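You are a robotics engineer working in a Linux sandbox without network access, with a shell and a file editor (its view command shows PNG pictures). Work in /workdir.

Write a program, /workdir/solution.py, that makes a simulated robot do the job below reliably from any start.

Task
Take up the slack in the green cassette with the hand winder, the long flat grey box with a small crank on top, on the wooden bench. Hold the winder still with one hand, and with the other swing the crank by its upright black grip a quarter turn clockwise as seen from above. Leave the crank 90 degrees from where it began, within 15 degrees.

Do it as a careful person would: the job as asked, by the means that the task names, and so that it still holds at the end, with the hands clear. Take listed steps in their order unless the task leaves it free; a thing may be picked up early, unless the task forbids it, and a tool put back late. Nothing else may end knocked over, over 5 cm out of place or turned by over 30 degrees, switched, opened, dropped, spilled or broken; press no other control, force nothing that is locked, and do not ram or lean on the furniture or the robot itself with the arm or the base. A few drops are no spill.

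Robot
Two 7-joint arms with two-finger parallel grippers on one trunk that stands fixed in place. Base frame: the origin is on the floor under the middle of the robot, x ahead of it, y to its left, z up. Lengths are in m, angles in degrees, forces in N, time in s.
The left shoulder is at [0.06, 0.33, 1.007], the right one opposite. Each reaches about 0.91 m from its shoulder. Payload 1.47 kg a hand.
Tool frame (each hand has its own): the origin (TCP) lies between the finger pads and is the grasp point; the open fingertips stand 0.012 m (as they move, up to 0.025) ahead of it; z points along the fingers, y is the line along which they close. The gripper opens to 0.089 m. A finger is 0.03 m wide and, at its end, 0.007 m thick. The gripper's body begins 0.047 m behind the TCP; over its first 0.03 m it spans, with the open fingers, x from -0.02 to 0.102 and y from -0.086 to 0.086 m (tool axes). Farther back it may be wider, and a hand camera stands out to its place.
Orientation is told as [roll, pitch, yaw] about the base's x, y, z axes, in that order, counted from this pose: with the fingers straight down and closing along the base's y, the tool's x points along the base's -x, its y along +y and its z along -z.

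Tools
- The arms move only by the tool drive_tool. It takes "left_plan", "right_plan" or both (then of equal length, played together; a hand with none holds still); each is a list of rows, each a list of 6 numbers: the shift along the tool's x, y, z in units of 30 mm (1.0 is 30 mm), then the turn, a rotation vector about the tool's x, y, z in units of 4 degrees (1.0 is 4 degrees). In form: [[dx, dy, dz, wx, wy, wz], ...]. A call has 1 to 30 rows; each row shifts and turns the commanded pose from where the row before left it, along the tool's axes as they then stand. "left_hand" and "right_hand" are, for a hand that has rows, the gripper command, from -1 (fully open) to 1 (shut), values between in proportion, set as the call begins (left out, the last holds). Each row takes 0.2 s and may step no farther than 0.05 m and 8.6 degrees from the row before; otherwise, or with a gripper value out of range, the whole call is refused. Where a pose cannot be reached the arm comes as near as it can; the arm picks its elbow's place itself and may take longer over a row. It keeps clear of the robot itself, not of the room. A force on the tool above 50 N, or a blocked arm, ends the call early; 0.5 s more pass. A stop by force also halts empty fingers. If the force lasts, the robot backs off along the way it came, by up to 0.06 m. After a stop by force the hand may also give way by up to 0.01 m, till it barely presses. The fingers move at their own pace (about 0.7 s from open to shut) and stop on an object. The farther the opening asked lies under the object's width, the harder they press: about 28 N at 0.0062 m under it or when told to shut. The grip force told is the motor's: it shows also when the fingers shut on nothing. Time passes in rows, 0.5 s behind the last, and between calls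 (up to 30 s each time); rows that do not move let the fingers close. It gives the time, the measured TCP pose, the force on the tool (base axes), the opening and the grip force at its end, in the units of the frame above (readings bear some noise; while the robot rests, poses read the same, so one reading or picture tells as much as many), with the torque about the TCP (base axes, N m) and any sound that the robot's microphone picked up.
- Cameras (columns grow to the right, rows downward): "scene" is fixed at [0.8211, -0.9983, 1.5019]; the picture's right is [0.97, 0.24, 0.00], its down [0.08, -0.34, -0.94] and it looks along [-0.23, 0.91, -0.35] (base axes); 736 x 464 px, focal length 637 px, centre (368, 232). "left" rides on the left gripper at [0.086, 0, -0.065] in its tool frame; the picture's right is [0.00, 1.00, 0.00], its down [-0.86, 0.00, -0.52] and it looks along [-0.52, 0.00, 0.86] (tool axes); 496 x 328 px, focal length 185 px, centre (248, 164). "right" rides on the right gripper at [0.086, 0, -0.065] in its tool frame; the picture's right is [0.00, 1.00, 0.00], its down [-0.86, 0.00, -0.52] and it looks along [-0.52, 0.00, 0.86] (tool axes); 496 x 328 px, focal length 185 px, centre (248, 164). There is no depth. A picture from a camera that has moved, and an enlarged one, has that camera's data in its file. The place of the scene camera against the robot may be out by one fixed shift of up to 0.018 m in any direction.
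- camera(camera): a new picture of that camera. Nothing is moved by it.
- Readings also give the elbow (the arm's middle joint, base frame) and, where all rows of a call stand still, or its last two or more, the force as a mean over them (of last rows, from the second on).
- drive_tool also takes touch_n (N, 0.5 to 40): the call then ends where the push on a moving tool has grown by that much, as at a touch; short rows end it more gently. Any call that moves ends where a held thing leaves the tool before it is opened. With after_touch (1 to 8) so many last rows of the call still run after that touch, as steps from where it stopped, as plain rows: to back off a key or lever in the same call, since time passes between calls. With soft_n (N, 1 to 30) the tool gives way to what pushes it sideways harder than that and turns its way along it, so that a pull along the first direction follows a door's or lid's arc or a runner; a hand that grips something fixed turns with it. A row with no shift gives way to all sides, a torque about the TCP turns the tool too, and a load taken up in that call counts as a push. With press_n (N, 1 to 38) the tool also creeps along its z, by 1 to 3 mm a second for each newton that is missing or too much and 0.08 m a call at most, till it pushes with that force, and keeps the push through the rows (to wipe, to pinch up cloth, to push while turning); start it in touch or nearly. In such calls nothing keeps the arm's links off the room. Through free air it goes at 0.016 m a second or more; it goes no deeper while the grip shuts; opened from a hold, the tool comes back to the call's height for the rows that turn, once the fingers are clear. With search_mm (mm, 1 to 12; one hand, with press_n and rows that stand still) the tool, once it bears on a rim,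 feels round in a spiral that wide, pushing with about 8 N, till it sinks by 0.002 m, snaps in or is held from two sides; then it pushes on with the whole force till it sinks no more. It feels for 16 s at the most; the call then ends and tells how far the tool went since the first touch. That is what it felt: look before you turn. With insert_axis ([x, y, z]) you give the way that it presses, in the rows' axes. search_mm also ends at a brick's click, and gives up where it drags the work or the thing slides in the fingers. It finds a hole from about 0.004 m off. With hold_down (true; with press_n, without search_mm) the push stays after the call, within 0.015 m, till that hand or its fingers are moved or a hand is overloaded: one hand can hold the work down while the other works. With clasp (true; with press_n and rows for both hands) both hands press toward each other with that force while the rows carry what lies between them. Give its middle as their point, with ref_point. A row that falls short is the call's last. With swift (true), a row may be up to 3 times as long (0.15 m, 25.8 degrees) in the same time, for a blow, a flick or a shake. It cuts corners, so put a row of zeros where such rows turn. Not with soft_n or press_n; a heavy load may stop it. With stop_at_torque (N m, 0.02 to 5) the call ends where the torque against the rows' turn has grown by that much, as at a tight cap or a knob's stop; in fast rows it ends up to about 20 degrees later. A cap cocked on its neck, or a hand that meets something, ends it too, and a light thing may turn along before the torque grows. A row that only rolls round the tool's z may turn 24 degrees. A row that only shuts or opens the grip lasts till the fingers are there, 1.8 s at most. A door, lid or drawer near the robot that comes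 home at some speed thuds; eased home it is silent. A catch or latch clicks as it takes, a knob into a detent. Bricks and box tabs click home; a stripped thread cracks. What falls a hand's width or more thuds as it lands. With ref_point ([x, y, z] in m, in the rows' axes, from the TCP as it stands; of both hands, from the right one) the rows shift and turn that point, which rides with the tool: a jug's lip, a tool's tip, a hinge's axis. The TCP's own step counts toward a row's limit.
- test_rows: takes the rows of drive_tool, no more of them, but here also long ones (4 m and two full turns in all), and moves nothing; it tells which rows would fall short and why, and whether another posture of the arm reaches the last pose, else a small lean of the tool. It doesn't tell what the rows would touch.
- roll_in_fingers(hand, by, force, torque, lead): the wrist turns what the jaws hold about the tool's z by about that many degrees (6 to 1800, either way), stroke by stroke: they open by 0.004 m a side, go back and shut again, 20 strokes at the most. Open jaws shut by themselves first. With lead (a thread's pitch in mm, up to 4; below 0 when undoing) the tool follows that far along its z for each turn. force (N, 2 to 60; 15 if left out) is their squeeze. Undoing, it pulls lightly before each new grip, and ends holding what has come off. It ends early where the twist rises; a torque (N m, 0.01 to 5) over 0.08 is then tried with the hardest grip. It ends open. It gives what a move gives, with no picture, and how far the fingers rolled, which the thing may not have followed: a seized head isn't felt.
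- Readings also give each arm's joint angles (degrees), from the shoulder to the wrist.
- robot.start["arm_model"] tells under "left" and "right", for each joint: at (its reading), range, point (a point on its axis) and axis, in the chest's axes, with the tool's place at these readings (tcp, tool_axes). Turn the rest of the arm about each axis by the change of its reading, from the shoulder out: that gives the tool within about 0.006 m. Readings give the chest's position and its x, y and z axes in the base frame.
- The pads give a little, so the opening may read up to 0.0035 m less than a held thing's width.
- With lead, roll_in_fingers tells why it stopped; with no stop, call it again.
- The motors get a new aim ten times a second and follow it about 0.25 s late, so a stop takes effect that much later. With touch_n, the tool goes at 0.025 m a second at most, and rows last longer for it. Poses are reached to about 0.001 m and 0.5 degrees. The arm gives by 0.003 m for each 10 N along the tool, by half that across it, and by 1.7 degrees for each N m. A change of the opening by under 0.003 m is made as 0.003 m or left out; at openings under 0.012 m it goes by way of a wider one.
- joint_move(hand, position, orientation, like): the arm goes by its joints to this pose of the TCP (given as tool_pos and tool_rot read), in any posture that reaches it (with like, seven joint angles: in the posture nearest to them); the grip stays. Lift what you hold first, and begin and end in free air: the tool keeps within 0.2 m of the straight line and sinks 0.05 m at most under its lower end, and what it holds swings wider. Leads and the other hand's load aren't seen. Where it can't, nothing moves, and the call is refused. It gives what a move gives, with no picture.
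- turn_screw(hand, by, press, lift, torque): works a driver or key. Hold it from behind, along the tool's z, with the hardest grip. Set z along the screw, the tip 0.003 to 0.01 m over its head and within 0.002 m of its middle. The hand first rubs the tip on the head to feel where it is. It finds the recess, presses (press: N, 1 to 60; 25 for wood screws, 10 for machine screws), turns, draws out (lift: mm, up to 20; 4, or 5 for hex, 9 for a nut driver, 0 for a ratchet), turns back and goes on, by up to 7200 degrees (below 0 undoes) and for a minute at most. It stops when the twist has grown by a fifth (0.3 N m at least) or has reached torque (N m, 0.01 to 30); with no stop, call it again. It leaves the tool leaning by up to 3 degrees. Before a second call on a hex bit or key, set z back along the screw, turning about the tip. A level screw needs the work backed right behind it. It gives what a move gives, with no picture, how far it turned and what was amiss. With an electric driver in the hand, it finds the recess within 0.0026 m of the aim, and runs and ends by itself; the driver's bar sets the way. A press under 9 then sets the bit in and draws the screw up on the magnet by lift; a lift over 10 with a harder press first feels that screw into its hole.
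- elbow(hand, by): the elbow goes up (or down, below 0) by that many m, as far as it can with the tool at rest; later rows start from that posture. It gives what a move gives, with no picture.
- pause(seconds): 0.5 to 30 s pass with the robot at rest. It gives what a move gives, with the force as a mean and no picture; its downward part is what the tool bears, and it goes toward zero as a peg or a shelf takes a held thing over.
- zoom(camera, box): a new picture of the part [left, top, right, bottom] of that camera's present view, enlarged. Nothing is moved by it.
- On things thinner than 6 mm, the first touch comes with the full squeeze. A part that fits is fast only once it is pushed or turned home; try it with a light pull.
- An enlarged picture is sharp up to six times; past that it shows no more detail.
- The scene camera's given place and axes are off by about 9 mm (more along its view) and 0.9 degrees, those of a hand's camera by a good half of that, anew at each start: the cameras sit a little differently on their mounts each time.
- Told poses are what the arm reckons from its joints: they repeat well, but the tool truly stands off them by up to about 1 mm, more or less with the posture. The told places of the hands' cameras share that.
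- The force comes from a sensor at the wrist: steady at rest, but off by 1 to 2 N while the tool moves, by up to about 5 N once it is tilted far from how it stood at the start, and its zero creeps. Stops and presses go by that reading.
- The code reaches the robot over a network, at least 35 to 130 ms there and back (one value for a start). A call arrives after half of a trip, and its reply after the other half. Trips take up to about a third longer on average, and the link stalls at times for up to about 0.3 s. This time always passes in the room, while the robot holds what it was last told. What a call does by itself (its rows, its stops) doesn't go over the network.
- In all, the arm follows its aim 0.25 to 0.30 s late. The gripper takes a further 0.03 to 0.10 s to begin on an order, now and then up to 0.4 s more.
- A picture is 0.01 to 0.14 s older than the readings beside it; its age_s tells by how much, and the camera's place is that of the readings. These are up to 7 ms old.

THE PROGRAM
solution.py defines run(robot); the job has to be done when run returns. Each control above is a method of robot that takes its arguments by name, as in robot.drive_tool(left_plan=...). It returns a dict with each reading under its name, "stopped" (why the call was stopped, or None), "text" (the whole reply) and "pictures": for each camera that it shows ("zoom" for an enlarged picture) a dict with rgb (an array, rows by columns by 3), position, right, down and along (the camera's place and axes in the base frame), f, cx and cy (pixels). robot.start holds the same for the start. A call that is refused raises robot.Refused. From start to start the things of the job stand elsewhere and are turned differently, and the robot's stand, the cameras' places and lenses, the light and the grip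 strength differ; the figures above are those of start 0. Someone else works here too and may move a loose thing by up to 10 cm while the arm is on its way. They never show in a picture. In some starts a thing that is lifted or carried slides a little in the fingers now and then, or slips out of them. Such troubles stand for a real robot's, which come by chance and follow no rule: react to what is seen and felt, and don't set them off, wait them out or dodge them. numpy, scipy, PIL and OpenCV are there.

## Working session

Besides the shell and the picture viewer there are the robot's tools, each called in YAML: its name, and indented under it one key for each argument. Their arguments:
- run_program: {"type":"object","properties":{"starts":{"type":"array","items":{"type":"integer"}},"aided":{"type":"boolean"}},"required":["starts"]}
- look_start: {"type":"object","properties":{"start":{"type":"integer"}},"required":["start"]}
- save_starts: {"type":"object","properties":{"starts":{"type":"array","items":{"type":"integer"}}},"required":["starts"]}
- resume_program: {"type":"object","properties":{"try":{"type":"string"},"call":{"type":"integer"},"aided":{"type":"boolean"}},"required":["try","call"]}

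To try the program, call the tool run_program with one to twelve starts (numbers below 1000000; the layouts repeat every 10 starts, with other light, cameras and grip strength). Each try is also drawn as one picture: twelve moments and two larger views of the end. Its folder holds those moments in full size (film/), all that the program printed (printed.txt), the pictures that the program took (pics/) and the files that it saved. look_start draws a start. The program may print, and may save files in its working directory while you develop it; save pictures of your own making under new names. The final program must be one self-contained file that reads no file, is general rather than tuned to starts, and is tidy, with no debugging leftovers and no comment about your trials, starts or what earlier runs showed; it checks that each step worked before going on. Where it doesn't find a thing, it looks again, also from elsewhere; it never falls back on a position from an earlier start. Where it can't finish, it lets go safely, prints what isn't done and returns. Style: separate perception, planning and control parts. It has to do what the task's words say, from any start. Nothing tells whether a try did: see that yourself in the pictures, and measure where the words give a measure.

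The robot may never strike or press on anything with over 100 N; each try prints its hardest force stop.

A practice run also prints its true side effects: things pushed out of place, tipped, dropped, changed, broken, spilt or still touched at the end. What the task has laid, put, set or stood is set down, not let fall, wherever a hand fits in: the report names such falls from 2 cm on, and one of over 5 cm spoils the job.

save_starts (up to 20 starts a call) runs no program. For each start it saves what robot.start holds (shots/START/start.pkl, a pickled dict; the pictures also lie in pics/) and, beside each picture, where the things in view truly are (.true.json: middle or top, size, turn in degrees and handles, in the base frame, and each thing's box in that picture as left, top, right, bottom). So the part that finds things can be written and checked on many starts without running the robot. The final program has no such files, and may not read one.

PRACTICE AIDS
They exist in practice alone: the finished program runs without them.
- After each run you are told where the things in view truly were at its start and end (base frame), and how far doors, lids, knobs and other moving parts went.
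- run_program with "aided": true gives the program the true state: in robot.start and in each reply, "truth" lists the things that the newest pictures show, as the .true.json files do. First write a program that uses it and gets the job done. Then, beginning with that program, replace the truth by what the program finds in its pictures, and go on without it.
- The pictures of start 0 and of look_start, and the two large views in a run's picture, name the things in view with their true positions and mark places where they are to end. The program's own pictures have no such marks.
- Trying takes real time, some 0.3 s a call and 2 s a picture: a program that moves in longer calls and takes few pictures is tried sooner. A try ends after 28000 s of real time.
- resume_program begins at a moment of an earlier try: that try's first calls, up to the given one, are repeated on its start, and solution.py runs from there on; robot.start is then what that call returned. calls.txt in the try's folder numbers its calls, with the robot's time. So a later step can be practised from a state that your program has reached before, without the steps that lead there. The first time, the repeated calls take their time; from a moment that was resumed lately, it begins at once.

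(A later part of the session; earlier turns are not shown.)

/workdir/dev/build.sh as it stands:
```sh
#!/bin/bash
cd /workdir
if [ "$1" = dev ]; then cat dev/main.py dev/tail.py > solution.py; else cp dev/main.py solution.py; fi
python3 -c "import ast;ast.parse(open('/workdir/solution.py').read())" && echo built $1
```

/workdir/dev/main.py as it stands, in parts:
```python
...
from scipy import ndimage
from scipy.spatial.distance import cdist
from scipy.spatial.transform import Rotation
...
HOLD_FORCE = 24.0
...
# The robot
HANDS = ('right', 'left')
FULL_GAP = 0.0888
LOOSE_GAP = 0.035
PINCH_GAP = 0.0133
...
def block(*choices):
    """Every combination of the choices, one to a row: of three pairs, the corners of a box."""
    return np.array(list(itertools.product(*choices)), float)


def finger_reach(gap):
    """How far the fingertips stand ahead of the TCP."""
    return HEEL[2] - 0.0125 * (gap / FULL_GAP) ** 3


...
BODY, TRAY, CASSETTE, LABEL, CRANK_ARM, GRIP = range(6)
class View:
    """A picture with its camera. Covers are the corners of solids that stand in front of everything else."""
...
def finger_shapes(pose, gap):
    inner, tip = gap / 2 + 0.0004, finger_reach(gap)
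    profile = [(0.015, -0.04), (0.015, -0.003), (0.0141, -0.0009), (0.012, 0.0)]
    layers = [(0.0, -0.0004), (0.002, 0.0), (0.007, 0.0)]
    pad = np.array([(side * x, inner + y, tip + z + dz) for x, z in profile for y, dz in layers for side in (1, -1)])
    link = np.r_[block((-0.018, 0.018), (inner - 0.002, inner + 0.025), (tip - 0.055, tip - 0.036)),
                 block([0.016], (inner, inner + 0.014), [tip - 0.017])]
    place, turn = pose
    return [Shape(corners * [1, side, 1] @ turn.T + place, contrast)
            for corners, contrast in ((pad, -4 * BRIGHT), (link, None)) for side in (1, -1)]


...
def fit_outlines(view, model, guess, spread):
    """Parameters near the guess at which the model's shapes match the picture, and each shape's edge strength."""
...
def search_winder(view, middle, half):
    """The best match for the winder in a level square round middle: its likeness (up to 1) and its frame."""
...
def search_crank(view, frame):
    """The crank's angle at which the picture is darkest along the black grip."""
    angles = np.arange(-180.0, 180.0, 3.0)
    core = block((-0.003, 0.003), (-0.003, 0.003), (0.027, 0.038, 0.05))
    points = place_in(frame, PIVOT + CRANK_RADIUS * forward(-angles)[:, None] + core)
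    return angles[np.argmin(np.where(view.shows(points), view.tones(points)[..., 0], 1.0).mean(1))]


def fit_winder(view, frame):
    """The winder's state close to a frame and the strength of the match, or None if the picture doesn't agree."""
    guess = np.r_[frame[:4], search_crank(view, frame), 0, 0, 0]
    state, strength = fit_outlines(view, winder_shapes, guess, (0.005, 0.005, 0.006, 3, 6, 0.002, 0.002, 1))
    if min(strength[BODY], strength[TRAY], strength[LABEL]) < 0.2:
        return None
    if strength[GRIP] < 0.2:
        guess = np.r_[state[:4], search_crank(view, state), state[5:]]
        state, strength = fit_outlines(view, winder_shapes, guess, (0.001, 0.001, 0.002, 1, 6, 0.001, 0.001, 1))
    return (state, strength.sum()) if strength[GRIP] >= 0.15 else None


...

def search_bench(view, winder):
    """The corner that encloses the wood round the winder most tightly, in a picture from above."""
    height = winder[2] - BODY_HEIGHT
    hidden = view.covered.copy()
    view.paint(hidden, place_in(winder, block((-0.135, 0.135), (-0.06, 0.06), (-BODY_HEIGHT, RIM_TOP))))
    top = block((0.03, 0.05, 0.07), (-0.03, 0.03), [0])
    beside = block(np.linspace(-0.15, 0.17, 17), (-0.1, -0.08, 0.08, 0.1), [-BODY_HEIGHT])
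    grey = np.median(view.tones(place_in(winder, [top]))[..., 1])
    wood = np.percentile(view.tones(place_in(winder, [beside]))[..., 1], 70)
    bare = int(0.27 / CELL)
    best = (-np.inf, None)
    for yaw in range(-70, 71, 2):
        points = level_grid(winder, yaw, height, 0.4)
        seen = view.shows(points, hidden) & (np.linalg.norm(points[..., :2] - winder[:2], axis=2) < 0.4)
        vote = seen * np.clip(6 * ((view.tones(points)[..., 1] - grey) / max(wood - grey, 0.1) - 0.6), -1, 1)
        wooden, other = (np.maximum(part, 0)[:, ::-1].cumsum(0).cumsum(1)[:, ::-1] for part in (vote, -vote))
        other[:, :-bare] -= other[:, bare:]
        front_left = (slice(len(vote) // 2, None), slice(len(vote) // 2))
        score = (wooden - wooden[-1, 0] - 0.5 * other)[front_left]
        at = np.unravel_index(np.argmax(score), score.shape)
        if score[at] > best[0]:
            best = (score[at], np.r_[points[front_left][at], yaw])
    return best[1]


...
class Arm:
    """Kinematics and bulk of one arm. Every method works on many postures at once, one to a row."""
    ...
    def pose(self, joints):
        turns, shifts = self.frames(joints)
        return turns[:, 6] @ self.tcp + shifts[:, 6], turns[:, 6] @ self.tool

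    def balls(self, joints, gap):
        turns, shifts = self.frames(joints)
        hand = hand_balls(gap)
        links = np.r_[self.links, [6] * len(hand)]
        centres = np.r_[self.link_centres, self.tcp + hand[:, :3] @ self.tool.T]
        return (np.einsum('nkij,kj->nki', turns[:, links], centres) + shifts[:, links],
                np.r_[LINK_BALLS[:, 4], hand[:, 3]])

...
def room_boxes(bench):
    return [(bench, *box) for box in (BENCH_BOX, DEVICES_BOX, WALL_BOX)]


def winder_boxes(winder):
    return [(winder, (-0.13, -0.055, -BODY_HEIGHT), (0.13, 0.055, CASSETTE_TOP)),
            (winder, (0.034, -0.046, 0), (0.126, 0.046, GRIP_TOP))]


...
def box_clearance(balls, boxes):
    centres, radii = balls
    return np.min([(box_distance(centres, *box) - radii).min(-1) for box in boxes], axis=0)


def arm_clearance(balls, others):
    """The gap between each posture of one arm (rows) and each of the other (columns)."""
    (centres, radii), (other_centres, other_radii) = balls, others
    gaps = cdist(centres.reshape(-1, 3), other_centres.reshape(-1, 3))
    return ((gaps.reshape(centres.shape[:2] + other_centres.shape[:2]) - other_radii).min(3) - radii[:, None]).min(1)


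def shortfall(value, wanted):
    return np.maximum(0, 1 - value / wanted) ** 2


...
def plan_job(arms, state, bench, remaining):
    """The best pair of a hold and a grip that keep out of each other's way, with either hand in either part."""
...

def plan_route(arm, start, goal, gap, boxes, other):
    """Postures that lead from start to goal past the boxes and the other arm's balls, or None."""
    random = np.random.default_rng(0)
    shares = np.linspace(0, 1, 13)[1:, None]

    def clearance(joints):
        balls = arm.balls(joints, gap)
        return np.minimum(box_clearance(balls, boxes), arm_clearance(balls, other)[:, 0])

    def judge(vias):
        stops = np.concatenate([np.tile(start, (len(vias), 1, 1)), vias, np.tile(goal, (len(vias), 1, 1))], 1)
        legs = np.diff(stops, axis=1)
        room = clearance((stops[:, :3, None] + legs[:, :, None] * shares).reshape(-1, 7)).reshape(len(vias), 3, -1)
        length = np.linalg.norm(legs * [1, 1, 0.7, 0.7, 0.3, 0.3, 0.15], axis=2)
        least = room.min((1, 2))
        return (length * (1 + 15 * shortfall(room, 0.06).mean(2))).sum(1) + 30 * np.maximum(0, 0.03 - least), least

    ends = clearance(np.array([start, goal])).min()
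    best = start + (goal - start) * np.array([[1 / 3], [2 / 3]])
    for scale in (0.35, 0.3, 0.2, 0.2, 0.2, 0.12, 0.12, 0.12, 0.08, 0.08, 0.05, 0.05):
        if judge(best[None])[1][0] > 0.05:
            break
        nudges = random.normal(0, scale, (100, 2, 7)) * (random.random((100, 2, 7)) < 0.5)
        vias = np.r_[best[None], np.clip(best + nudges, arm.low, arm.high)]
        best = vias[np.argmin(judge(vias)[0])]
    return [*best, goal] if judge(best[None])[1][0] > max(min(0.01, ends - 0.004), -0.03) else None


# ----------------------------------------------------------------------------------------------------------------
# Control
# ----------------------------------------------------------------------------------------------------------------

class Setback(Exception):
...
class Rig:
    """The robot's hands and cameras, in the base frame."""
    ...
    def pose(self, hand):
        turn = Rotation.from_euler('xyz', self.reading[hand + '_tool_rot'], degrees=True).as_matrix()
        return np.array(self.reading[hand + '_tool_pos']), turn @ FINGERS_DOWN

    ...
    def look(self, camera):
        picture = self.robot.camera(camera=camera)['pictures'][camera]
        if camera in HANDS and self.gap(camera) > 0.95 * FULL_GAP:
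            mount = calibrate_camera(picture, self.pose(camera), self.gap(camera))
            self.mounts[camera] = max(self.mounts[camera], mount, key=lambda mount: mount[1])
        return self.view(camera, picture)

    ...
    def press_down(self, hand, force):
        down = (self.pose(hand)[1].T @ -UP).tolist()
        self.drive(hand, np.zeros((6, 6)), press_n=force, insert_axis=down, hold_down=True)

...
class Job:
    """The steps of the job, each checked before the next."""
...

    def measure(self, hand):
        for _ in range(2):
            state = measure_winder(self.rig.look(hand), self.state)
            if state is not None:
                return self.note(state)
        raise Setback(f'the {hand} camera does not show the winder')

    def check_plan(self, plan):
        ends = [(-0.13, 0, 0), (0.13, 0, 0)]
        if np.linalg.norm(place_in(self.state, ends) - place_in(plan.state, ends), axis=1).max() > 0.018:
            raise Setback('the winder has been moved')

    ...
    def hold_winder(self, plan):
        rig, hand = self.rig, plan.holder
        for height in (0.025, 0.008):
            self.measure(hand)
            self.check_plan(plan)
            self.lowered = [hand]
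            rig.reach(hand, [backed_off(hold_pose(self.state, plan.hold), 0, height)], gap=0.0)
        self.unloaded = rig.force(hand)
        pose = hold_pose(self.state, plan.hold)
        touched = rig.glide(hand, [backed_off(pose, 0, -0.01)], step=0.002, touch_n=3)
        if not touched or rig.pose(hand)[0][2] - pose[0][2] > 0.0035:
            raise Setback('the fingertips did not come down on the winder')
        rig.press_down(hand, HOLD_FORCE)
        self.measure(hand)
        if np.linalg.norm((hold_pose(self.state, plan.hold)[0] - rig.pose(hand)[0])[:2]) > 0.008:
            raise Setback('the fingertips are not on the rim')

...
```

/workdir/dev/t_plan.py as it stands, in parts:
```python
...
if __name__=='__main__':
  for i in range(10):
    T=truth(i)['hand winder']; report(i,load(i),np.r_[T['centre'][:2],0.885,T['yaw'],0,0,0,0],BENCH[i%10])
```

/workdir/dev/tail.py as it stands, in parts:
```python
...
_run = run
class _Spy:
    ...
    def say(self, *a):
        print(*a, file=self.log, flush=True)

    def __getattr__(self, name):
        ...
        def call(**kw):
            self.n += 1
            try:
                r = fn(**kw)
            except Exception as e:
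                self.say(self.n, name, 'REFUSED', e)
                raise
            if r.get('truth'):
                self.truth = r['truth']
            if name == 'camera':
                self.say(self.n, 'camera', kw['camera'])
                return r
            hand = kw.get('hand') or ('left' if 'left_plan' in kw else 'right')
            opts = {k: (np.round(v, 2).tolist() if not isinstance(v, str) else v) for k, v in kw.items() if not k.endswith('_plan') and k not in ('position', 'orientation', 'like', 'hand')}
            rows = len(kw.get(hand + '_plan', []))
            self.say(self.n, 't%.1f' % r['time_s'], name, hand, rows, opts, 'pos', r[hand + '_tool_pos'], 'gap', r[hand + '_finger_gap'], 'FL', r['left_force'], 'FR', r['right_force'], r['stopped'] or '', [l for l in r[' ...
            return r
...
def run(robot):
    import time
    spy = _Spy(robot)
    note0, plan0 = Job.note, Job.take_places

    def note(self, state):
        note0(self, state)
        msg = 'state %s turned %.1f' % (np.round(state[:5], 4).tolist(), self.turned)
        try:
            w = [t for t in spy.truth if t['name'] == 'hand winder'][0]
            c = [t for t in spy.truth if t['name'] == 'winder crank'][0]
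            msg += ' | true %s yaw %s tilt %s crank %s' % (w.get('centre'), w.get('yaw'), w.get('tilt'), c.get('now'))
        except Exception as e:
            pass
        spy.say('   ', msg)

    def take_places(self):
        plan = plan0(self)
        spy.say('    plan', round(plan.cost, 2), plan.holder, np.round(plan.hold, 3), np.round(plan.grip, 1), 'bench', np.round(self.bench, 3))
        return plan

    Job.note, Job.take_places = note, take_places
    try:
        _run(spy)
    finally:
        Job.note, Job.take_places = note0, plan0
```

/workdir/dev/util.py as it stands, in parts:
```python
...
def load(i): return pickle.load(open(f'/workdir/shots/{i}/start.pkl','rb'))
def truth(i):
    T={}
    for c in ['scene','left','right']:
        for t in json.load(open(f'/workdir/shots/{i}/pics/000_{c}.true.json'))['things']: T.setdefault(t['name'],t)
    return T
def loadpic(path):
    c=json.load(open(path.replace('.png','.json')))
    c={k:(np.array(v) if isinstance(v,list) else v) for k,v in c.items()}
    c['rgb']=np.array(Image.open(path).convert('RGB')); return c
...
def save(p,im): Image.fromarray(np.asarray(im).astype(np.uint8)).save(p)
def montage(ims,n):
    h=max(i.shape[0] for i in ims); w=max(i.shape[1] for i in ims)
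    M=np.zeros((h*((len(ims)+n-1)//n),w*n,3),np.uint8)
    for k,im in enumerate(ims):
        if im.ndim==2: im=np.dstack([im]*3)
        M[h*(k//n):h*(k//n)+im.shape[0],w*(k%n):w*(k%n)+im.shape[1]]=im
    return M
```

```bash
cd /workdir && cat > dev/t_route.py <<'EOF'
import sys,time; sys.path[:0]=['/workdir/dev']
from util import load,truth
from main import *
np.set_printoptions(precision=3,suppress=True,linewidth=200)
BENCH={L:np.array(v) for Ls,v in (((0,1,2,5,9),(0.66,0.295,0.85,0)),((3,8),(0.66,0.345,0.85,0)),((7,),(0.61,0.345,0.85,0)),((4,),(0.64,-0.222,0.85,-45)),((6,),(0.817,0.096,0.85,-45))) for L in Ls}
if __name__=='__main__':
  for i in (2,9,0,7):
    s=load(i); T=truth(i)['hand winder']; w=np.r_[T['centre'][:2],0.885,T['yaw'],0,0,0,0]; b=BENCH[i%10]-[0.01,0,0,0]
    A={h:Arm(s,h) for h in HANDS}; J=plan_job(A,w,b,90.)
    boxes=room_boxes(b)+winder_boxes(w); a=A['left']; q=np.radians(s['left_joint angles'])
    r=plan_route(a,q,J.ready['left'],FULL_GAP,boxes,A['right'].balls(J.ready['right'][None],LOOSE_GAP))
    print(i)
    for x in [q]+r: print('  ',np.degrees(x).round(),a.pose(x[None])[0][0],box_clearance(a.balls(x[None],FULL_GAP),boxes))
    Q=np.linspace(q,J.ready['left'],15); print('  direct',box_clearance(a.balls(Q,FULL_GAP),boxes))
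    print(s['arm_model']['left']['range'])
EOF
python3 dev/t_route.py
```

```text
2
   [  62.  -23.  -22.   98.   -9.  104. -141.] [0.355 0.166 1.203] [0.003]
   [ 39. -45.  29.  63.  12. 106. -71.] [-0.068  0.1    1.468] [0.147]
   [ 41.  10.   6.  53. -35.  78. -77.] [0.553 0.013 1.403] [0.06]
   [ 28.  32. -17.  75.  12.  49.  -6.] [0.754 0.137 1.012] [0.049]
  direct [ 0.003 -0.002 -0.003  0.002  0.008  0.012  0.019  0.023  0.027  0.031  0.037  0.043  0.046  0.048  0.049]
[[-175.0, 175.0], [-116.0, 118.0], [-175.0, 175.0], [-3.0, 181.0], [-175.0, 175.0], [-95.0, 178.0], [-175.0, 175.0]]
9
   [  62.  -20.  -23.   85.   -8.  113. -143.] [0.348 0.18  1.258] [0.008]
   [ 52. -32.  44.  53.  11. 117. -93.] [-0.158  0.108  1.423] [0.118]
   [ 42.  32. -27.  46. -16.  71. -50.] [0.721 0.105 1.258] [0.085]
   [ 28.  44. -32.  60.  18.  56.   9.] [0.804 0.229 1.012] [0.057]
  direct [0.008 0.001 0.001 0.007 0.011 0.019 0.025 0.031 0.038 0.046 0.052 0.056 0.058 0.058 0.057]
[[-175.0, 175.0], [-116.0, 118.0], [-175.0, 175.0], [-3.0, 181.0], [-175.0, 175.0], [-95.0, 178.0], [-175.0, 175.0]]
0
   [  68.  -29.  -26.   95.  -13.  111. -139.] [0.334 0.203 1.232] [0.005]
   [  45.  -28.   47.   50.   25.   61. -134.] [-0.248  0.034  1.646] [0.119]
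   [ 42.  30. -23.  61.  80.  16. -97.] [ 0.765 -0.011  1.33 ] [0.082]
   [ 33.  31. -35.  90.  76.  43. -85.] [0.77  0.194 1.003] [0.046]
  direct [ 0.005 -0.    -0.007 -0.013 -0.011 -0.002  0.003  0.009  0.018  0.023  0.028  0.033  0.039  0.043  0.046]
[[-175.0, 175.0], [-116.0, 118.0], [-175.0, 175.0], [-3.0, 181.0], [-175.0, 175.0], [-95.0, 178.0], [-175.0, 175.0]]
7
   [  58.  -24.  -20.   95.   -8.  108. -143.] [0.345 0.185 1.225] [-0.013]
   [  52.    7.   11.   97.  -11.  116. -111.] [0.253 0.05  1.051] [0.116]
   [ 23.   4.   6.  80. -38.  78. -47.] [0.608 0.189 1.247] [0.059]
   [ 11.  22.   1.  90. -11.  45.  23.] [0.724 0.21  1.012] [0.05]
  direct [-0.013 -0.001  0.008  0.018  0.026  0.032  0.037  0.043  0.049  0.054  0.057  0.058  0.057  0.055  0.05 ]
[[-175.0, 175.0], [-116.0, 118.0], [-175.0, 175.0], [-3.0, 181.0], [-175.0, 175.0], [-95.0, 178.0], [-175.0, 175.0]]
```

View /workdir/start0/pics/000_scene.png

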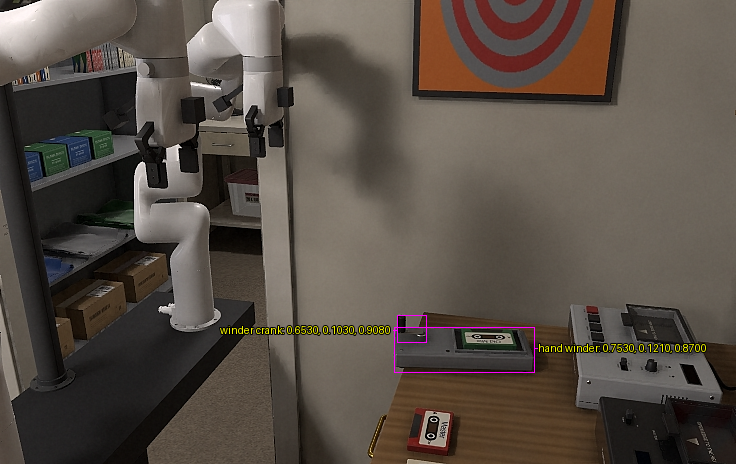

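```bash
cd /workdir && python3 - <<'EOF'
s=open('dev/main.py').read()
a=s.index("def plan_route("); b=s.index("# ----",a)
s=s[:a]+'''def plan_route(arm, start, goal, gap, boxes, other):
    """Postures that lead from start to goal past the boxes and the other arm's balls, or None."""
    random = np.random.default_rng(0)
    shares = np.linspace(0, 1, 13)[:, None] ** 1.5

    def clearance(joints):
        balls = arm.balls(joints, gap)
        room = np.minimum(box_clearance(balls, boxes + [MAST_BOX]), arm_clearance(balls, other)[:, 0])
        return room, balls[0]

    def judge(vias):
        """The way that the arm's parts cover, which counts for more in tight places, and the least clearance."""
        stops = np.concatenate([np.tile(start, (len(vias), 1, 1)), vias, np.tile(goal, (len(vias), 1, 1))], 1)
        joints = stops[:, :3, None] + np.diff(stops, axis=1)[:, :, None] * shares
        room, centres = clearance(joints.reshape(-1, 7))
        room = room.reshape(len(vias), -1)
        steps = np.linalg.norm(np.diff(centres.reshape(room.shape + (-1, 3)), axis=1), axis=3).mean(2)
        dip = np.maximum(0, wanted - room.min(1))
        return (steps * (1 + 30 * shortfall(room[:, 1:], 0.06))).sum(1) + 50 * dip, room.min(1)

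    wanted = min(clearance(np.array([start, goal]))[0].min(), 0.03)
    best = start + (goal - start) * np.array([[0.15], [0.6]])
    if judge(best[None])[1][0] > 0.05:
        return [(start + goal) / 2, goal] if np.abs(goal - start).max() > 0.6 else [goal]
    for scale in (0.3, 0.2, 0.2, 0.15, 0.15, 0.1, 0.1, 0.1, 0.07, 0.07, 0.05, 0.05):
        nudges = random.normal(0, scale, (100, 2, 7)) * (random.random((100, 2, 7)) < 0.4)
        vias = np.r_[best[None], np.clip(best + nudges, arm.low, arm.high)]
        best = vias[np.argmin(judge(vias)[0])]
    return [*best, goal] if judge(best[None])[1][0] > max(min(0.01, wanted - 0.004), -0.03) else None


'''+s[b:]
s=s.replace("HANDS = ('right', 'left')\n","HANDS = ('right', 'left')\nMAST_BOX = (np.zeros(4), (-0.3, -0.1, 0.0), (0.1, 0.1, 2.0))\n")
open('dev/main.py','w').write(s)
t=open('dev/t_route.py').read()
t=t.replace("for i in (2,9,0,7)","for i in range(10)").replace("    print(s['arm_model']['left']['range'])\n","").replace("    Q=np.linspace(q,J.ready['left'],15); print('  direct',box_clearance(a.balls(Q,FULL_GAP),boxes))","    Q=np.concatenate([np.linspace(u,v,8)[1:] for u,v in zip([q]+r[:-1],r)]); print('  ',box_clearance(a.balls(Q,FULL_GAP),boxes))")
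open('dev/t_route.py','w').write(t)
EOF
time python3 dev/t_route.py
```

```text
0
   [  68.  -29.  -26.   95.  -13.  111. -139.] [0.334 0.203 1.232] [0.005]
   [  31.  -38.    6.  109.  -22.   73. -136.] [0.386 0.163 1.32 ] [0.103]
   [ 43.  27.  -2.  35.  77.   9. -82.] [ 0.581 -0.094  1.597] [0.105]
   [ 33.  31. -35.  90.  76.  43. -85.] [0.77  0.194 1.003] [0.046]
   [0.022 0.04  0.056 0.062 0.072 0.086 0.103 0.091 0.057 0.035 0.032 0.047 0.076 0.105 0.097 0.088 0.078 0.069 0.061 0.053 0.046]
1
   [  59.  -25.  -21.   96.   -9.  107. -142.] [0.346 0.183 1.22 ] [0.014]
   [  21.  -20.   21.  102.  -13.  103. -122.] [0.333 0.139 1.177] [0.084]
   [  58.   17.  -15.  115.   44.   61. -142.] [ 0.338 -0.099  0.878] [0.094]
   [ 40.  26. -32. 100.  98.  22. -96.] [0.752 0.177 0.998] [0.057]
   [0.025 0.034 0.044 0.055 0.065 0.075 0.084 0.057 0.042 0.036 0.036 0.049 0.069 0.094 0.089 0.085 0.077 0.074 0.069 0.063 0.057]
2
   [  62.  -23.  -22.   98.   -9.  104. -141.] [0.355 0.166 1.203] [0.003]
   [  32.  -20.   15.  102.  -35.  107. -112.] [0.369 0.2   1.225] [0.071]
   [ 49.  15. -12.  71. -10. 130. -39.] [0.383 0.128 1.139] [0.069]
   [ 28.  32. -17.  75.  12.  49.  -6.] [0.754 0.137 1.012] [0.049]
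   [0.012 0.021 0.031 0.041 0.052 0.062 0.071 0.052 0.039 0.035 0.033 0.04  0.053 0.069 0.07  0.069 0.067 0.064 0.06  0.055 0.049]
3
   [  54.  -34.  -18.  110.  -10.  102. -144.] [0.328 0.214 1.178] [0.044]
   [  24.  -13.    9.  102.  -23.  100. -107.] [0.416 0.211 1.159] [0.078]
   [ 36.  13. -27.  80.  -2.  61. -59.] [0.685 0.224 1.164] [0.065]
   [ 13.  43. -16.  58.  14.  56.  -6.] [0.819 0.282 1.012] [0.056]
   [0.049 0.055 0.061 0.068 0.074 0.077 0.078 0.067 0.059 0.055 0.054 0.056 0.059 0.065 0.07  0.073 0.075 0.074 0.07  0.064 0.056]
4
   [  52.   -1.    4.   87.    0.   94. -124.] [ 0.316 -0.053  1.154] [0.112]
   [  49.   18.   -2.   84.    8.   63. -125.] [ 0.474 -0.146  1.054] [0.056]
   [ 53.  47. -13.  47.   6.  67. -58.] [ 0.582 -0.208  1.018] [0.053]
   [ 58.  47. -19.  65.  55.  29. -52.] [ 0.616 -0.275  1.003] [0.064]
   [0.106 0.099 0.091 0.083 0.074 0.065 0.056 0.053 0.051 0.051 0.05  0.048 0.05  0.053 0.056 0.058 0.059 0.061 0.063 0.064 0.064]
5
   [  53.  -14.  -14.   96.   -4.   98. -142.] [0.377 0.108 1.179] [0.011]
   [  48.   11.   -3.   67.  -21.  135. -140.] [0.367 0.137 1.199] [0.066]
   [  49.   19.  -30.   95.   43.   63. -111.] [0.576 0.002 1.005] [0.061]
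   [ 36.  37. -19.  83.  84.  20. -83.] [0.783 0.041 0.998] [0.078]
   [0.017 0.022 0.03  0.035 0.043 0.053 0.066 0.064 0.063 0.062 0.061 0.061 0.061 0.061 0.067 0.072 0.077 0.081 0.083 0.085 0.078]
6
   [  57.  -17.  -18.   94.   -5.  102. -142.] [0.368 0.132 1.2  ] [0.319]
   [  45.    1.  -26.   91.   21.   88. -133.] [0.481 0.089 1.139] [0.224]
   [  30.   22.  -20.   79.   42.   77. -100.] [0.616 0.05  1.078] [0.141]
   [ 18.  49.  -2.  58.  48.  40. -65.] [0.821 0.027 1.003] [0.055]
   [0.307 0.294 0.281 0.267 0.253 0.238 0.224 0.218 0.21  0.198 0.185 0.171 0.157 0.141 0.136 0.125 0.111 0.091 0.074 0.06  0.055]
7
   [  58.  -24.  -20.   95.   -8.  108. -143.] [0.345 0.185 1.225] [-0.013]
   [  12.  -14.   20.   92.  -18.  112. -112.] [0.372 0.211 1.211] [0.066]
   [ 27.  19.  -2.  80. -22.  99. -35.] [0.546 0.208 1.051] [0.088]
   [ 11.  22.   1.  90. -11.  45.  23.] [0.724 0.21  1.012] [0.05]
   [0.005 0.02  0.032 0.043 0.052 0.061 0.066 0.054 0.049 0.051 0.058 0.067 0.077 0.088 0.083 0.078 0.073 0.056 0.051 0.055 0.05 ]
8
   [  58.  -33.  -20.  108.  -11.  104. -142.] [0.329 0.212 1.185] [0.032]
   [  30.  -22.    5.  104.  -20.  107. -110.] [0.356 0.224 1.186] [0.087]
   [ 31.  24. -23.  68.  -6. 102. -46.] [0.58  0.256 1.077] [0.085]
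   [ 11.  47. -16.  52.  14.  58.  -6.] [0.828 0.284 1.012] [0.053]
   [0.041 0.05  0.058 0.066 0.074 0.081 0.087 0.071 0.059 0.056 0.058 0.063 0.073 0.085 0.085 0.083 0.08  0.073 0.061 0.059 0.053]
9
   [  62.  -20.  -23.   85.   -8.  113. -143.] [0.348 0.18  1.258] [0.008]
   [  45.    3.    8.   63.  -57.  139. -121.] [0.376 0.219 1.339] [0.056]
   [ 41.  28. -37.  45.   2.  95. -68.] [0.641 0.173 1.236] [0.062]
   [ 28.  44. -32.  60.  18.  56.   9.] [0.804 0.229 1.012] [0.057]
   [0.009 0.016 0.023 0.032 0.038 0.046 0.056 0.054 0.054 0.054 0.055 0.057 0.059 0.062 0.064 0.064 0.065 0.064 0.062 0.06  0.057]
real	0m37.438s
user	0m35.346s
sys	0m2.272s
```

```bash
cd /workdir && python3 - <<'EOF'
s=open('dev/main.py').read()
a=s.index("def plan_route("); b=s.index("# ----",a)
s=s[:a]+'''def plan_route(arm, start, goal, gap, boxes, other):
    """Postures that lead from start to goal past the boxes and the other arm's balls, or None."""
    shares = np.arange(1, 7)[:, None] / 6

    def clearance(joints):
        balls = arm.balls(joints, gap)
        return np.minimum(box_clearance(balls, boxes + [MAST_BOX]), arm_clearance(balls, other)[:, 0])

    def judge(vias):
        """The costs of routes, by the joints' travel and by tight places, and their least clearances."""
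        stops = np.concatenate([np.tile(start, (len(vias), 1, 1)), vias, np.tile(goal, (len(vias), 1, 1))], 1)
        legs = np.diff(stops, axis=1)
        room = clearance((stops[:, :-1, None] + legs[:, :, None] * shares).reshape(-1, 7)).reshape(len(vias), -1)
        travel = ((legs * [1, 1, 0.8, 0.8, 0.4, 0.4, 0.2]) ** 2).sum((1, 2))
        return travel + 10 * shortfall(room, 0.07).mean(1), room.min(1)

    def cost_and_slope(vias):
        costs = judge((vias + 0.001 * np.eye(len(vias) + 1, len(vias), -1)).reshape(-1, 3, 7))[0]
        return costs[0], (costs[1:] - costs[0]) / 0.001

    straight = np.linspace(start, goal, 5)[1:4]
    if judge(straight[None])[1][0] > 0.045:
        return [straight[1], goal] if np.abs(goal - start).max() > 0.6 else [goal]
    least = max(min(0.01, clearance(np.array([start, goal])).min() - 0.004), -0.03)
    for lift in (0, 0.5):
        seed = straight - lift * np.array([0, 1, 0, 0, 0, 0, 0])
        vias = minimize(cost_and_slope, seed.ravel(), jac=True, method='L-BFGS-B', options={'maxfun': 40},
                        bounds=[*zip(arm.low, arm.high)] * 3).x.reshape(3, 7)
        if judge(vias[None])[1][0] > least:
            return [*vias, goal]
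    return None


'''+s[b:]
s=s.replace("from scipy.spatial.distance","from scipy.optimize import minimize\nfrom scipy.spatial.distance")
open('dev/main.py','w').write(s)
EOF
time python3 dev/t_route.py
```

```text
0
   [  68.  -29.  -26.   95.  -13.  111. -139.] [0.334 0.203 1.232] [0.005]
   [  56.    6.   -1.   69.   18.   81. -126.] [ 0.323 -0.173  1.271] [0.07]
   [  50.   15.  -14.   60.   39.   45. -118.] [ 0.552 -0.149  1.408] [0.067]
   [  42.   28.  -30.   70.   54.   21. -109.] [0.789 0.063 1.26 ] [0.069]
   [ 33.  31. -35.  90.  76.  43. -85.] [0.77  0.194 1.003] [0.046]
   [0.003 0.003 0.014 0.026 0.037 0.052 0.07  0.069 0.069 0.068 0.068 0.068 0.067 0.067 0.068 0.068 0.069 0.069 0.069 0.069 0.069 0.066 0.063 0.06  0.056 0.053 0.049 0.046]
1
   [  59.  -25.  -21.   96.   -9.  107. -142.] [0.346 0.183 1.22 ] [0.014]
   [  42.  -33.   -3.   93.   21.   79. -130.] [0.291 0.05  1.394] [0.069]
   [  37.  -29.    2.   92.   46.   60. -118.] [ 0.287 -0.027  1.486] [0.091]
   [  37.  -15.   10.   93.   71.   37. -108.] [ 0.352 -0.137  1.461] [0.05]
   [ 40.  26. -32. 100.  98.  22. -96.] [0.752 0.177 0.998] [0.057]
   [0.025 0.037 0.048 0.061 0.065 0.066 0.069 0.076 0.083 0.09  0.095 0.094 0.092 0.091 0.082 0.073 0.066 0.061 0.057 0.053 0.05  0.035 0.029 0.024 0.026 0.034 0.045 0.057]
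2
   [  62.  -23.  -22.   98.   -9.  104. -141.] [0.355 0.166 1.203] [0.003]
   [  54.   10.   -3.   85.   -6.   93. -107.] [ 0.39  -0.034  1.085] [0.074]
   [ 44.  20. -17.  81.  -9.  90. -76.] [0.544 0.116 1.03 ] [0.067]
   [ 39.  27. -22.  75.  -7.  73. -42.] [0.663 0.151 1.029] [0.067]
   [ 28.  32. -17.  75.  12.  49.  -6.] [0.754 0.137 1.012] [0.049]
   [-0.001  0.011  0.02   0.031  0.042  0.057  0.074  0.074  0.073  0.072  0.071  0.07   0.068  0.067  0.067  0.067  0.067  0.067  0.067  0.067  0.067  0.065  0.063  0.06   0.058  0.055  0.052  0.049]
3
   [  54.  -34.  -18.  110.  -10.  102. -144.] [0.328 0.214 1.178] [0.044]
   [  40.  -24.   -4.   89.   -5.   90. -109.] [0.383 0.128 1.319] [0.076]
   [ 34.   2.  -4.  76.  -2.  78. -75.] [0.544 0.063 1.25 ] [0.067]
   [ 22.  24. -15.  65.   1.  66. -41.] [0.729 0.218 1.151] [0.067]
   [ 13.  43. -16.  58.  14.  56.  -6.] [0.819 0.282 1.012] [0.056]
   [0.049 0.054 0.059 0.063 0.068 0.072 0.076 0.069 0.066 0.063 0.061 0.063 0.065 0.067 0.066 0.066 0.067 0.068 0.068 0.068 0.067 0.067 0.067 0.066 0.064 0.062 0.059 0.056]
4
   [  52.   -1.    4.   87.    0.   94. -124.] [ 0.316 -0.053  1.154] [0.112]
   [  49.    6.    0.   81.   14.   78. -106.] [ 0.381 -0.133  1.177] [0.074]
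   [ 48.  14.   1.  73.  29.  61. -88.] [ 0.427 -0.217  1.223] [0.072]
   [ 47.  26.  -2.  65.  42.  46. -70.] [ 0.526 -0.258  1.214] [0.057]
   [ 58.  47. -19.  65.  55.  29. -52.] [ 0.616 -0.275  1.003] [0.064]
   [0.107 0.102 0.097 0.091 0.085 0.08  0.074 0.074 0.073 0.073 0.073 0.073 0.072 0.072 0.07  0.067 0.065 0.063 0.061 0.059 0.057 0.055 0.05  0.048 0.05  0.054 0.06  0.064]
5
   [  53.  -14.  -14.   96.   -4.   98. -142.] [0.377 0.108 1.179] [0.011]
   [  51.   15.   -2.   93.   18.   78. -127.] [ 0.352 -0.113  1.002] [0.087]
   [  45.   21.   -9.   90.   40.   59. -112.] [ 0.496 -0.142  1.01 ] [0.086]
   [ 40.  29. -14.  87.  62.  40. -97.] [ 0.658 -0.088  1.01 ] [0.087]
   [ 36.  37. -19.  83.  84.  20. -83.] [0.783 0.041 0.998] [0.078]
   [0.017 0.027 0.032 0.042 0.055 0.07  0.087 0.087 0.087 0.087 0.087 0.087 0.086 0.086 0.087 0.087 0.087 0.087 0.087 0.087 0.087 0.087 0.085 0.077 0.078 0.087 0.082 0.078]
6
   [  57.  -17.  -18.   94.   -5.  102. -142.] [0.368 0.132 1.2  ] [0.319]
   [  46.   -1.  -15.   85.    8.   85. -122.] [0.473 0.046 1.191] [0.295]
   [  36.   15.  -12.   75.   21.   69. -103.] [0.602 0.004 1.167] [0.237]
   [ 26.  31.  -8.  65.  35.  53. -82.] [0.731 0.006 1.122] [0.158]
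   [ 18.  49.  -2.  58.  48.  40. -65.] [0.821 0.027 1.003] [0.055]
   [0.318 0.315 0.313 0.309 0.305 0.3   0.295 0.289 0.283 0.275 0.264 0.254 0.246 0.237 0.223 0.209 0.196 0.185 0.175 0.166 0.158 0.142 0.127 0.111 0.096 0.081 0.066 0.055]
7
   [  58.  -24.  -20.   95.   -8.  108. -143.] [0.345 0.185 1.225] [-0.013]
   [  48.    7.   -1.   89.  -15.  104. -101.] [0.396 0.065 1.08 ] [0.105]
   [ 31.  10.  -8.  89. -23.  95. -59.] [0.529 0.232 1.075] [0.068]
   [ 23.  16.  -4.  88. -21.  72. -15.] [0.63  0.211 1.034] [0.07]
   [ 11.  22.   1.  90. -11.  45.  23.] [0.724 0.21  1.012] [0.05]
   [0.002 0.018 0.031 0.048 0.067 0.086 0.105 0.1   0.095 0.089 0.084 0.079 0.074 0.068 0.069 0.07  0.07  0.07  0.07  0.07  0.07  0.067 0.065 0.063 0.06  0.057 0.054 0.05 ]
8
   [  58.  -33.  -20.  108.  -11.  104. -142.] [0.329 0.212 1.185] [0.032]
   [  39.  -24.   -5.   87.   -7.   95. -107.] [0.381 0.161 1.323] [0.079]
   [ 33.   3.  -4.  74.  -3.  82. -73.] [0.539 0.073 1.247] [0.067]
   [ 21.  25. -15.  63.   1.  70. -40.] [0.725 0.225 1.15 ] [0.066]
   [ 11.  47. -16.  52.  14.  58.  -6.] [0.828 0.284 1.012] [0.053]
   [0.04  0.047 0.055 0.061 0.068 0.074 0.079 0.071 0.066 0.063 0.061 0.062 0.065 0.067 0.067 0.067 0.068 0.068 0.068 0.068 0.066 0.066 0.066 0.065 0.063 0.06  0.057 0.053]
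9
   [  62.  -20.  -23.   85.   -8.  113. -143.] [0.348 0.18  1.258] [0.008]
   [  44.  -25.    2.   64.   -8.   98. -103.] [0.29  0.128 1.479] [0.079]
   [ 47.   8.   6.  58.  -5.  94. -64.] [ 0.4   -0.079  1.293] [0.069]
   [ 37.  26. -21.  55.  -5.  71. -29.] [0.701 0.101 1.208] [0.062]
   [ 28.  44. -32.  60.  18.  56.   9.] [0.804 0.229 1.012] [0.057]
   [0.02  0.032 0.044 0.056 0.063 0.068 0.079 0.064 0.049 0.039 0.039 0.044 0.054 0.069 0.068 0.068 0.067 0.066 0.065 0.064 0.062 0.063 0.063 0.062 0.062 0.061 0.059 0.057]
real	0m34.260s
user	0m39.904s
sys	0m2.038s
```

```bash
cd /workdir && python3 - <<'EOF'
s=open('dev/main.py').read()
a=s.index("        room = clearance((stops[:, :-1, None]"); b=s.index("    def cost_and_slope",a)
s=s[:a]+'''        room = clearance((stops[:, :-1, None] + legs[:, :, None] * shares).reshape(-1, 7)).reshape(len(vias), 4, -1)
        travel = np.linalg.norm(legs * [1, 1, 0.8, 0.8, 0.4, 0.4, 0.2], axis=2)
        tightness = 5 * shortfall(room, 0.065) + 15 * shortfall(room, 0.035)
        return (travel * (travel + tightness.mean(2))).sum(1), room.min((1, 2))

'''+s[b:]
s=s.replace("shares = np.arange(1, 7)[:, None] / 6","shares = np.arange(0.5, 8)[:, None] / 8")
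open('dev/main.py','w').write(s)
EOF
time python3 dev/t_route.py
```

```text
0
   [  68.  -29.  -26.   95.  -13.  111. -139.] [0.334 0.203 1.232] [0.005]
   [  50.  -30.   -1.   78.   -5.   92. -128.] [0.288 0.106 1.438] [0.07]
   [  52.    1.    4.   63.   14.   55. -118.] [ 0.354 -0.173  1.47 ] [0.055]
   [  39.   26.  -31.   68.   38.   38. -105.] [0.771 0.076 1.238] [0.057]
   [ 33.  31. -35.  90.  76.  43. -85.] [0.77  0.194 1.003] [0.046]
   [0.017 0.029 0.041 0.05  0.053 0.059 0.07  0.07  0.054 0.043 0.038 0.039 0.044 0.055 0.054 0.054 0.054 0.055 0.056 0.057 0.057 0.056 0.054 0.053 0.051 0.049 0.048 0.046]
1
   [  59.  -25.  -21.   96.   -9.  107. -142.] [0.346 0.183 1.22 ] [0.014]
   [  47.  -32.   -2.   92.    2.   95. -133.] [0.283 0.098 1.327] [0.083]
   [  47.    0.   10.  103.   27.   79. -119.] [ 0.232 -0.129  1.072] [0.055]
   [  44.   18.  -12.  113.   62.   50. -109.] [ 0.479 -0.077  0.906] [0.068]
   [ 40.  26. -32. 100.  98.  22. -96.] [0.752 0.177 0.998] [0.057]
   [0.024 0.033 0.043 0.053 0.064 0.075 0.083 0.065 0.05  0.044 0.042 0.042 0.046 0.055 0.055 0.056 0.057 0.06  0.062 0.065 0.068 0.064 0.064 0.063 0.061 0.06  0.059 0.057]
2
   [  62.  -23.  -22.   98.   -9.  104. -141.] [0.355 0.166 1.203] [0.003]
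   [  51.  -33.   -4.   87.   -7.  101. -123.] [0.292 0.152 1.354] [0.057]
   [ 45.   1.  11.  84.  -7.  94. -80.] [ 0.35  -0.043  1.163] [0.053]
   [ 38.  20. -11.  81. -12.  84. -47.] [0.577 0.117 1.039] [0.057]
   [ 28.  32. -17.  75.  12.  49.  -6.] [0.754 0.137 1.012] [0.049]
   [0.014 0.025 0.036 0.048 0.06  0.056 0.057 0.07  0.054 0.045 0.041 0.042 0.045 0.053 0.053 0.053 0.053 0.054 0.055 0.056 0.057 0.057 0.056 0.056 0.054 0.052 0.051 0.049]
3
   [  54.  -34.  -18.  110.  -10.  102. -144.] [0.328 0.214 1.178] [0.044]
   [  41.  -24.   -6.   93.   -6.   91. -110.] [0.388 0.139 1.281] [0.069]
   [ 33.  -0.  -5.  81.  -1.  78. -75.] [0.532 0.076 1.229] [0.064]
   [ 22.  21. -14.  68.   2.  67. -41.] [0.712 0.208 1.153] [0.064]
   [ 13.  43. -16.  58.  14.  56.  -6.] [0.819 0.282 1.012] [0.056]
   [0.048 0.052 0.055 0.059 0.063 0.066 0.069 0.064 0.062 0.061 0.06  0.06  0.063 0.064 0.063 0.063 0.063 0.063 0.064 0.064 0.064 0.064 0.065 0.064 0.063 0.061 0.059 0.056]
4
   [  52.   -1.    4.   87.    0.   94. -124.] [ 0.316 -0.053  1.154] [0.112]
   [  51.   10.   -2.   81.   14.   78. -106.] [ 0.394 -0.136  1.139] [0.072]
   [ 49.  22.  -3.  73.  30.  60. -87.] [ 0.468 -0.223  1.147] [0.06]
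   [ 51.  34. -10.  65.  43.  44. -69.] [ 0.566 -0.258  1.121] [0.048]
   [ 58.  47. -19.  65.  55.  29. -52.] [ 0.616 -0.275  1.003] [0.064]
   [0.107 0.102 0.096 0.09  0.084 0.078 0.072 0.07  0.068 0.067 0.065 0.063 0.061 0.06  0.057 0.055 0.054 0.052 0.051 0.05  0.048 0.048 0.048 0.05  0.054 0.058 0.061 0.064]
5
   [  53.  -14.  -14.   96.   -4.   98. -142.] [0.377 0.108 1.179] [0.011]
   [  56.   -1.    1.   96.    1.   93. -138.] [ 0.292 -0.039  1.092] [0.052]
   [  50.   13.   -5.   92.   28.   70. -115.] [ 0.394 -0.143  1.047] [0.076]
   [ 43.  25. -12.  88.  56.  46. -97.] [ 0.594 -0.132  1.028] [0.088]
   [ 36.  37. -19.  83.  84.  20. -83.] [0.783 0.041 0.998] [0.078]
   [0.017 0.022 0.029 0.033 0.037 0.044 0.052 0.055 0.058 0.061 0.065 0.068 0.072 0.076 0.078 0.08  0.082 0.084 0.086 0.087 0.088 0.088 0.089 0.089 0.083 0.081 0.087 0.078]
6
   [  57.  -17.  -18.   94.   -5.  102. -142.] [0.368 0.132 1.2  ] [0.319]
   [  46.   -1.  -15.   85.    8.   85. -122.] [0.472 0.045 1.19 ] [0.297]
   [  36.   15.  -12.   75.   21.   69. -103.] [0.598 0.    1.163] [0.234]
   [ 26.  31.  -8.  66.  35.  53. -83.] [0.728 0.002 1.118] [0.154]
   [ 18.  49.  -2.  58.  48.  40. -65.] [0.821 0.027 1.003] [0.055]
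   [0.318 0.316 0.313 0.31  0.306 0.302 0.297 0.291 0.285 0.273 0.262 0.252 0.242 0.234 0.22  0.206 0.193 0.181 0.171 0.162 0.154 0.139 0.124 0.109 0.094 0.079 0.066 0.055]
7
   [  58.  -24.  -20.   95.   -8.  108. -143.] [0.345 0.185 1.225] [-0.013]
   [  57.   -5.   -4.   95.   -9.  106. -136.] [0.318 0.057 1.124] [0.066]
   [ 40.   1.  -7.  84. -17.  86. -62.] [0.522 0.119 1.18 ] [0.06]
   [ 26.  10.  -5.  83. -17.  65. -15.] [0.65  0.16  1.157] [0.063]
   [ 11.  22.   1.  90. -11.  45.  23.] [0.724 0.21  1.012] [0.05]
   [-0.002  0.009  0.017  0.027  0.038  0.052  0.066  0.065  0.065  0.064  0.064  0.063  0.062  0.06   0.062  0.063  0.064  0.064  0.064  0.064  0.063  0.063  0.062  0.061  0.059  0.057  0.054  0.05 ]
8
   [  58.  -33.  -20.  108.  -11.  104. -142.] [0.329 0.212 1.185] [0.032]
   [  43.  -27.   -8.   91.   -8.   94. -112.] [0.374 0.171 1.311] [0.074]
   [ 34.  -1.  -5.  77.  -5.  83. -75.] [0.519 0.091 1.259] [0.064]
   [ 21.  23. -14.  64.   0.  71. -43.] [0.711 0.217 1.16 ] [0.065]
   [ 11.  47. -16.  52.  14.  58.  -6.] [0.828 0.284 1.012] [0.053]
   [0.039 0.045 0.051 0.057 0.063 0.069 0.074 0.067 0.062 0.06  0.059 0.059 0.061 0.064 0.063 0.063 0.063 0.064 0.065 0.065 0.065 0.065 0.065 0.064 0.063 0.06  0.057 0.053]
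9
   [  62.  -20.  -23.   85.   -8.  113. -143.] [0.348 0.18  1.258] [0.008]
   [  55.  -18.   -0.   80.   -8.  110. -137.] [0.278 0.079 1.3  ] [0.039]
   [ 57.  11.  -3.  75.  -8. 103. -79.] [ 0.371 -0.039  1.131] [0.087]
   [ 42.  30. -26.  69.  -4.  89. -30.] [0.617 0.15  1.037] [0.08]
   [ 28.  44. -32.  60.  18.  56.   9.] [0.804 0.229 1.012] [0.057]
   [0.011 0.015 0.02  0.024 0.03  0.035 0.039 0.034 0.036 0.039 0.046 0.058 0.071 0.087 0.087 0.087 0.087 0.086 0.084 0.082 0.08  0.078 0.076 0.073 0.061 0.053 0.058 0.057]
real	0m33.572s
user	0m40.162s
sys	0m2.005s
```

```bash
cd /workdir && python3 - <<'EOF'
import sys; sys.path.insert(0,'dev')
from util import *
import main as S
ims=[]
for f,gap in (('018_left',0.0),('022_right',0.0348),('015_left',0.0888)):
    p=loadpic('runs/014_start9/pics/%s.png'%f)
    ax=np.array([p['right'],p['down'],p['along']]).T
    m=np.array([[0,1,0],[-0.857,0,-0.515],[-0.515,0,0.857]]).T
    turn=ax@m.T; place=p['position']-turn@S.CAMERA_MOUNT
    inner,tip=gap/2,S.finger_reach(gap)
    covers=[s.corners for s in S.finger_shapes((place,turn),gap)]
    kn=np.r_[S.block((-0.018,0.018),(inner-0.002,inner+0.025),[tip-0.05]),S.block((-0.018,0.018),(0,0.058+inner/3),[-0.085])]
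    covers+=[kn*[1,s,1]@turn.T+place for s in (1,-1)]
    v=S.View(p,0,covers)
    im=np.clip(p['rgb']*2.0,0,255).astype(np.uint8); e=cv2.Canny(v.covered*255,50,100)>0; im[e]=(255,0,255); ims.append(im)
    print([((c-v.eye)@v.axes[2]).min().round(3) for c in covers])
save('dev/v1.png',montage(ims,3))
EOF
```

```text
[np.float64(0.079), np.float64(0.079), np.float64(0.065), np.float64(0.065), np.float64(0.018), np.float64(0.018)]
[np.float64(0.078), np.float64(0.078), np.float64(0.064), np.float64(0.064), np.float64(0.018), np.float64(0.018)]
[np.float64(0.068), np.float64(0.068), np.float64(0.054), np.float64(0.054), np.float64(0.018), np.float64(0.018)]
```

View /workdir/dev/v1.png

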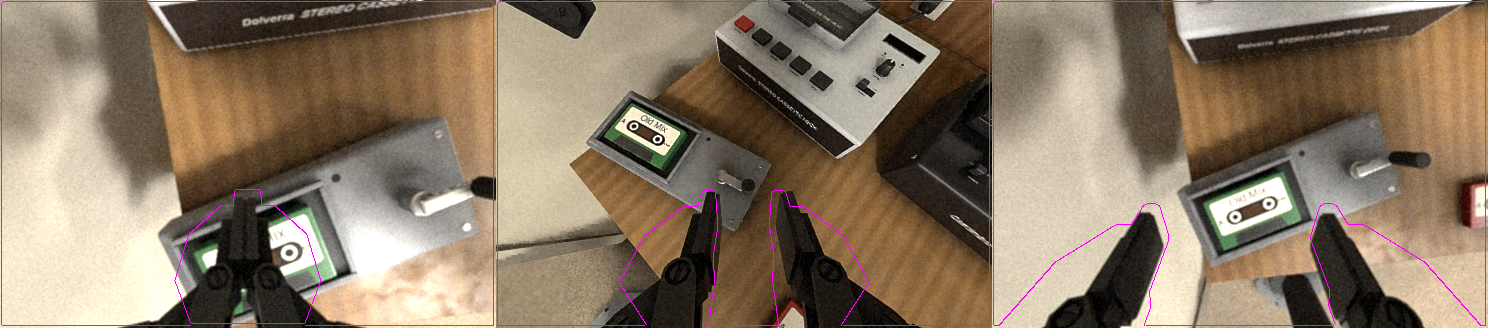

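```bash
cd /workdir && python3 - <<'EOF'
s=open('dev/main.py').read()
a=s.index("def fit_winder("); b=s.index("def search_bench",a)
s=s[:a]+'''def fit_winder(view, frame, angle):
    """The winder's state close to a frame and the strength of the match, or None if the picture doesn't agree."""
    known = angle is not None
    guess = np.r_[frame[:4], angle if known else search_crank(view, frame), 0, 0, 0]
    spread = (0.005, 0.005, 0.006, 3, 0.01 if known else 6, 0.002, 0.002, 1)
    state, strength = fit_outlines(view, winder_shapes, guess, spread)
    if strength[[BODY, TRAY, LABEL]].mean() < 0.25:
        return None
    if not known and strength[GRIP] < 0.2:
        guess = np.r_[state[:4], search_crank(view, state), state[5:]]
        state, strength = fit_outlines(view, winder_shapes, guess, (0.001, 0.001, 0.002, 1, 6, 0.001, 0.001, 1))
    return (state, strength.sum()) if known or strength[GRIP] >= 0.15 else None


def measure_winder(view, last, angle=None):
    """The winder's state, at the frame last known or moved from there, or None. A given crank angle is kept."""
    fits = [fit_winder(view, frame, angle) for frame in (last, search_winder(view, last, 0.32)[1])]
    fits = [fit for fit in fits if fit is not None]
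    return max(fits, key=lambda fit: fit[1])[0] if fits else None


'''+s[b:]
s=s.replace('''    def measure(self, hand):
        for _ in range(2):
            state = measure_winder(self.rig.look(hand), self.state)
''','''    def measure(self, hand, crank=True):
        for _ in range(2):
            state = measure_winder(self.rig.look(hand), self.state, None if crank else self.state[4])
''')
s=s.replace('''            self.measure(hand)
            self.check_plan(plan)
            self.lowered = [hand]''','''            self.measure(hand, crank=False)
            self.check_plan(plan)
            self.lowered = [hand]''')
s=s.replace('''        rig.press_down(hand, HOLD_FORCE)
        self.measure(hand)''','''        rig.press_down(hand, HOLD_FORCE)
        self.measure(hand, crank=False)''')
s=s.replace("block((-0.018, 0.018), (inner - 0.002, inner + 0.025), (tip - 0.055, tip - 0.036)),\n                 block([0.016], (inner, inner + 0.014), [tip - 0.017])]","block((-0.018, 0.018), (inner - 0.002, inner + 0.022), (tip - 0.06, tip - 0.043)),\n                 block([0.016], (inner, inner + 0.011), [tip - 0.017])]")
open('dev/main.py','w').write(s)
t=open('dev/tail.py').read()
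t=t.replace("    Job.note, Job.take_places = note, take_places\n    try:\n        _run(spy)\n    finally:\n","""    looks, view0 = [], Rig.view

    def view(self, camera, picture):
        looks.append(dict(n=spy.n, camera=camera, picture=dict(picture), truth=spy.truth, mounts=dict(self.mounts),
                          poses={h: (self.pose(h), self.gap(h), self.joints(h)) for h in HANDS}))
        return view0(self, camera, picture)

    Job.note, Job.take_places, Rig.view = note, take_places, view
    try:
        _run(spy)
    finally:
        import pickle
        pickle.dump(looks, open('looks.pkl', 'wb'))
        Rig.view = view0
""")
t=t.replace("spy.say('    plan', round(plan.cost, 2), plan.holder, np.round(plan.hold, 3)","spy.say('    plan', round(plan.cost, 2), plan.holder, np.round(plan.hold, 3).tolist()")
t=t.replace("self.say(self.n, name, 'REFUSED', e)","self.say(self.n, name, 'REFUSED', e, {k: np.round(v, 3).tolist() for k, v in kw.items() if k in ('position', 'like')})")
open('dev/tail.py','w').write(t)
EOF
dev/build.sh dev
```

```text
built dev
```

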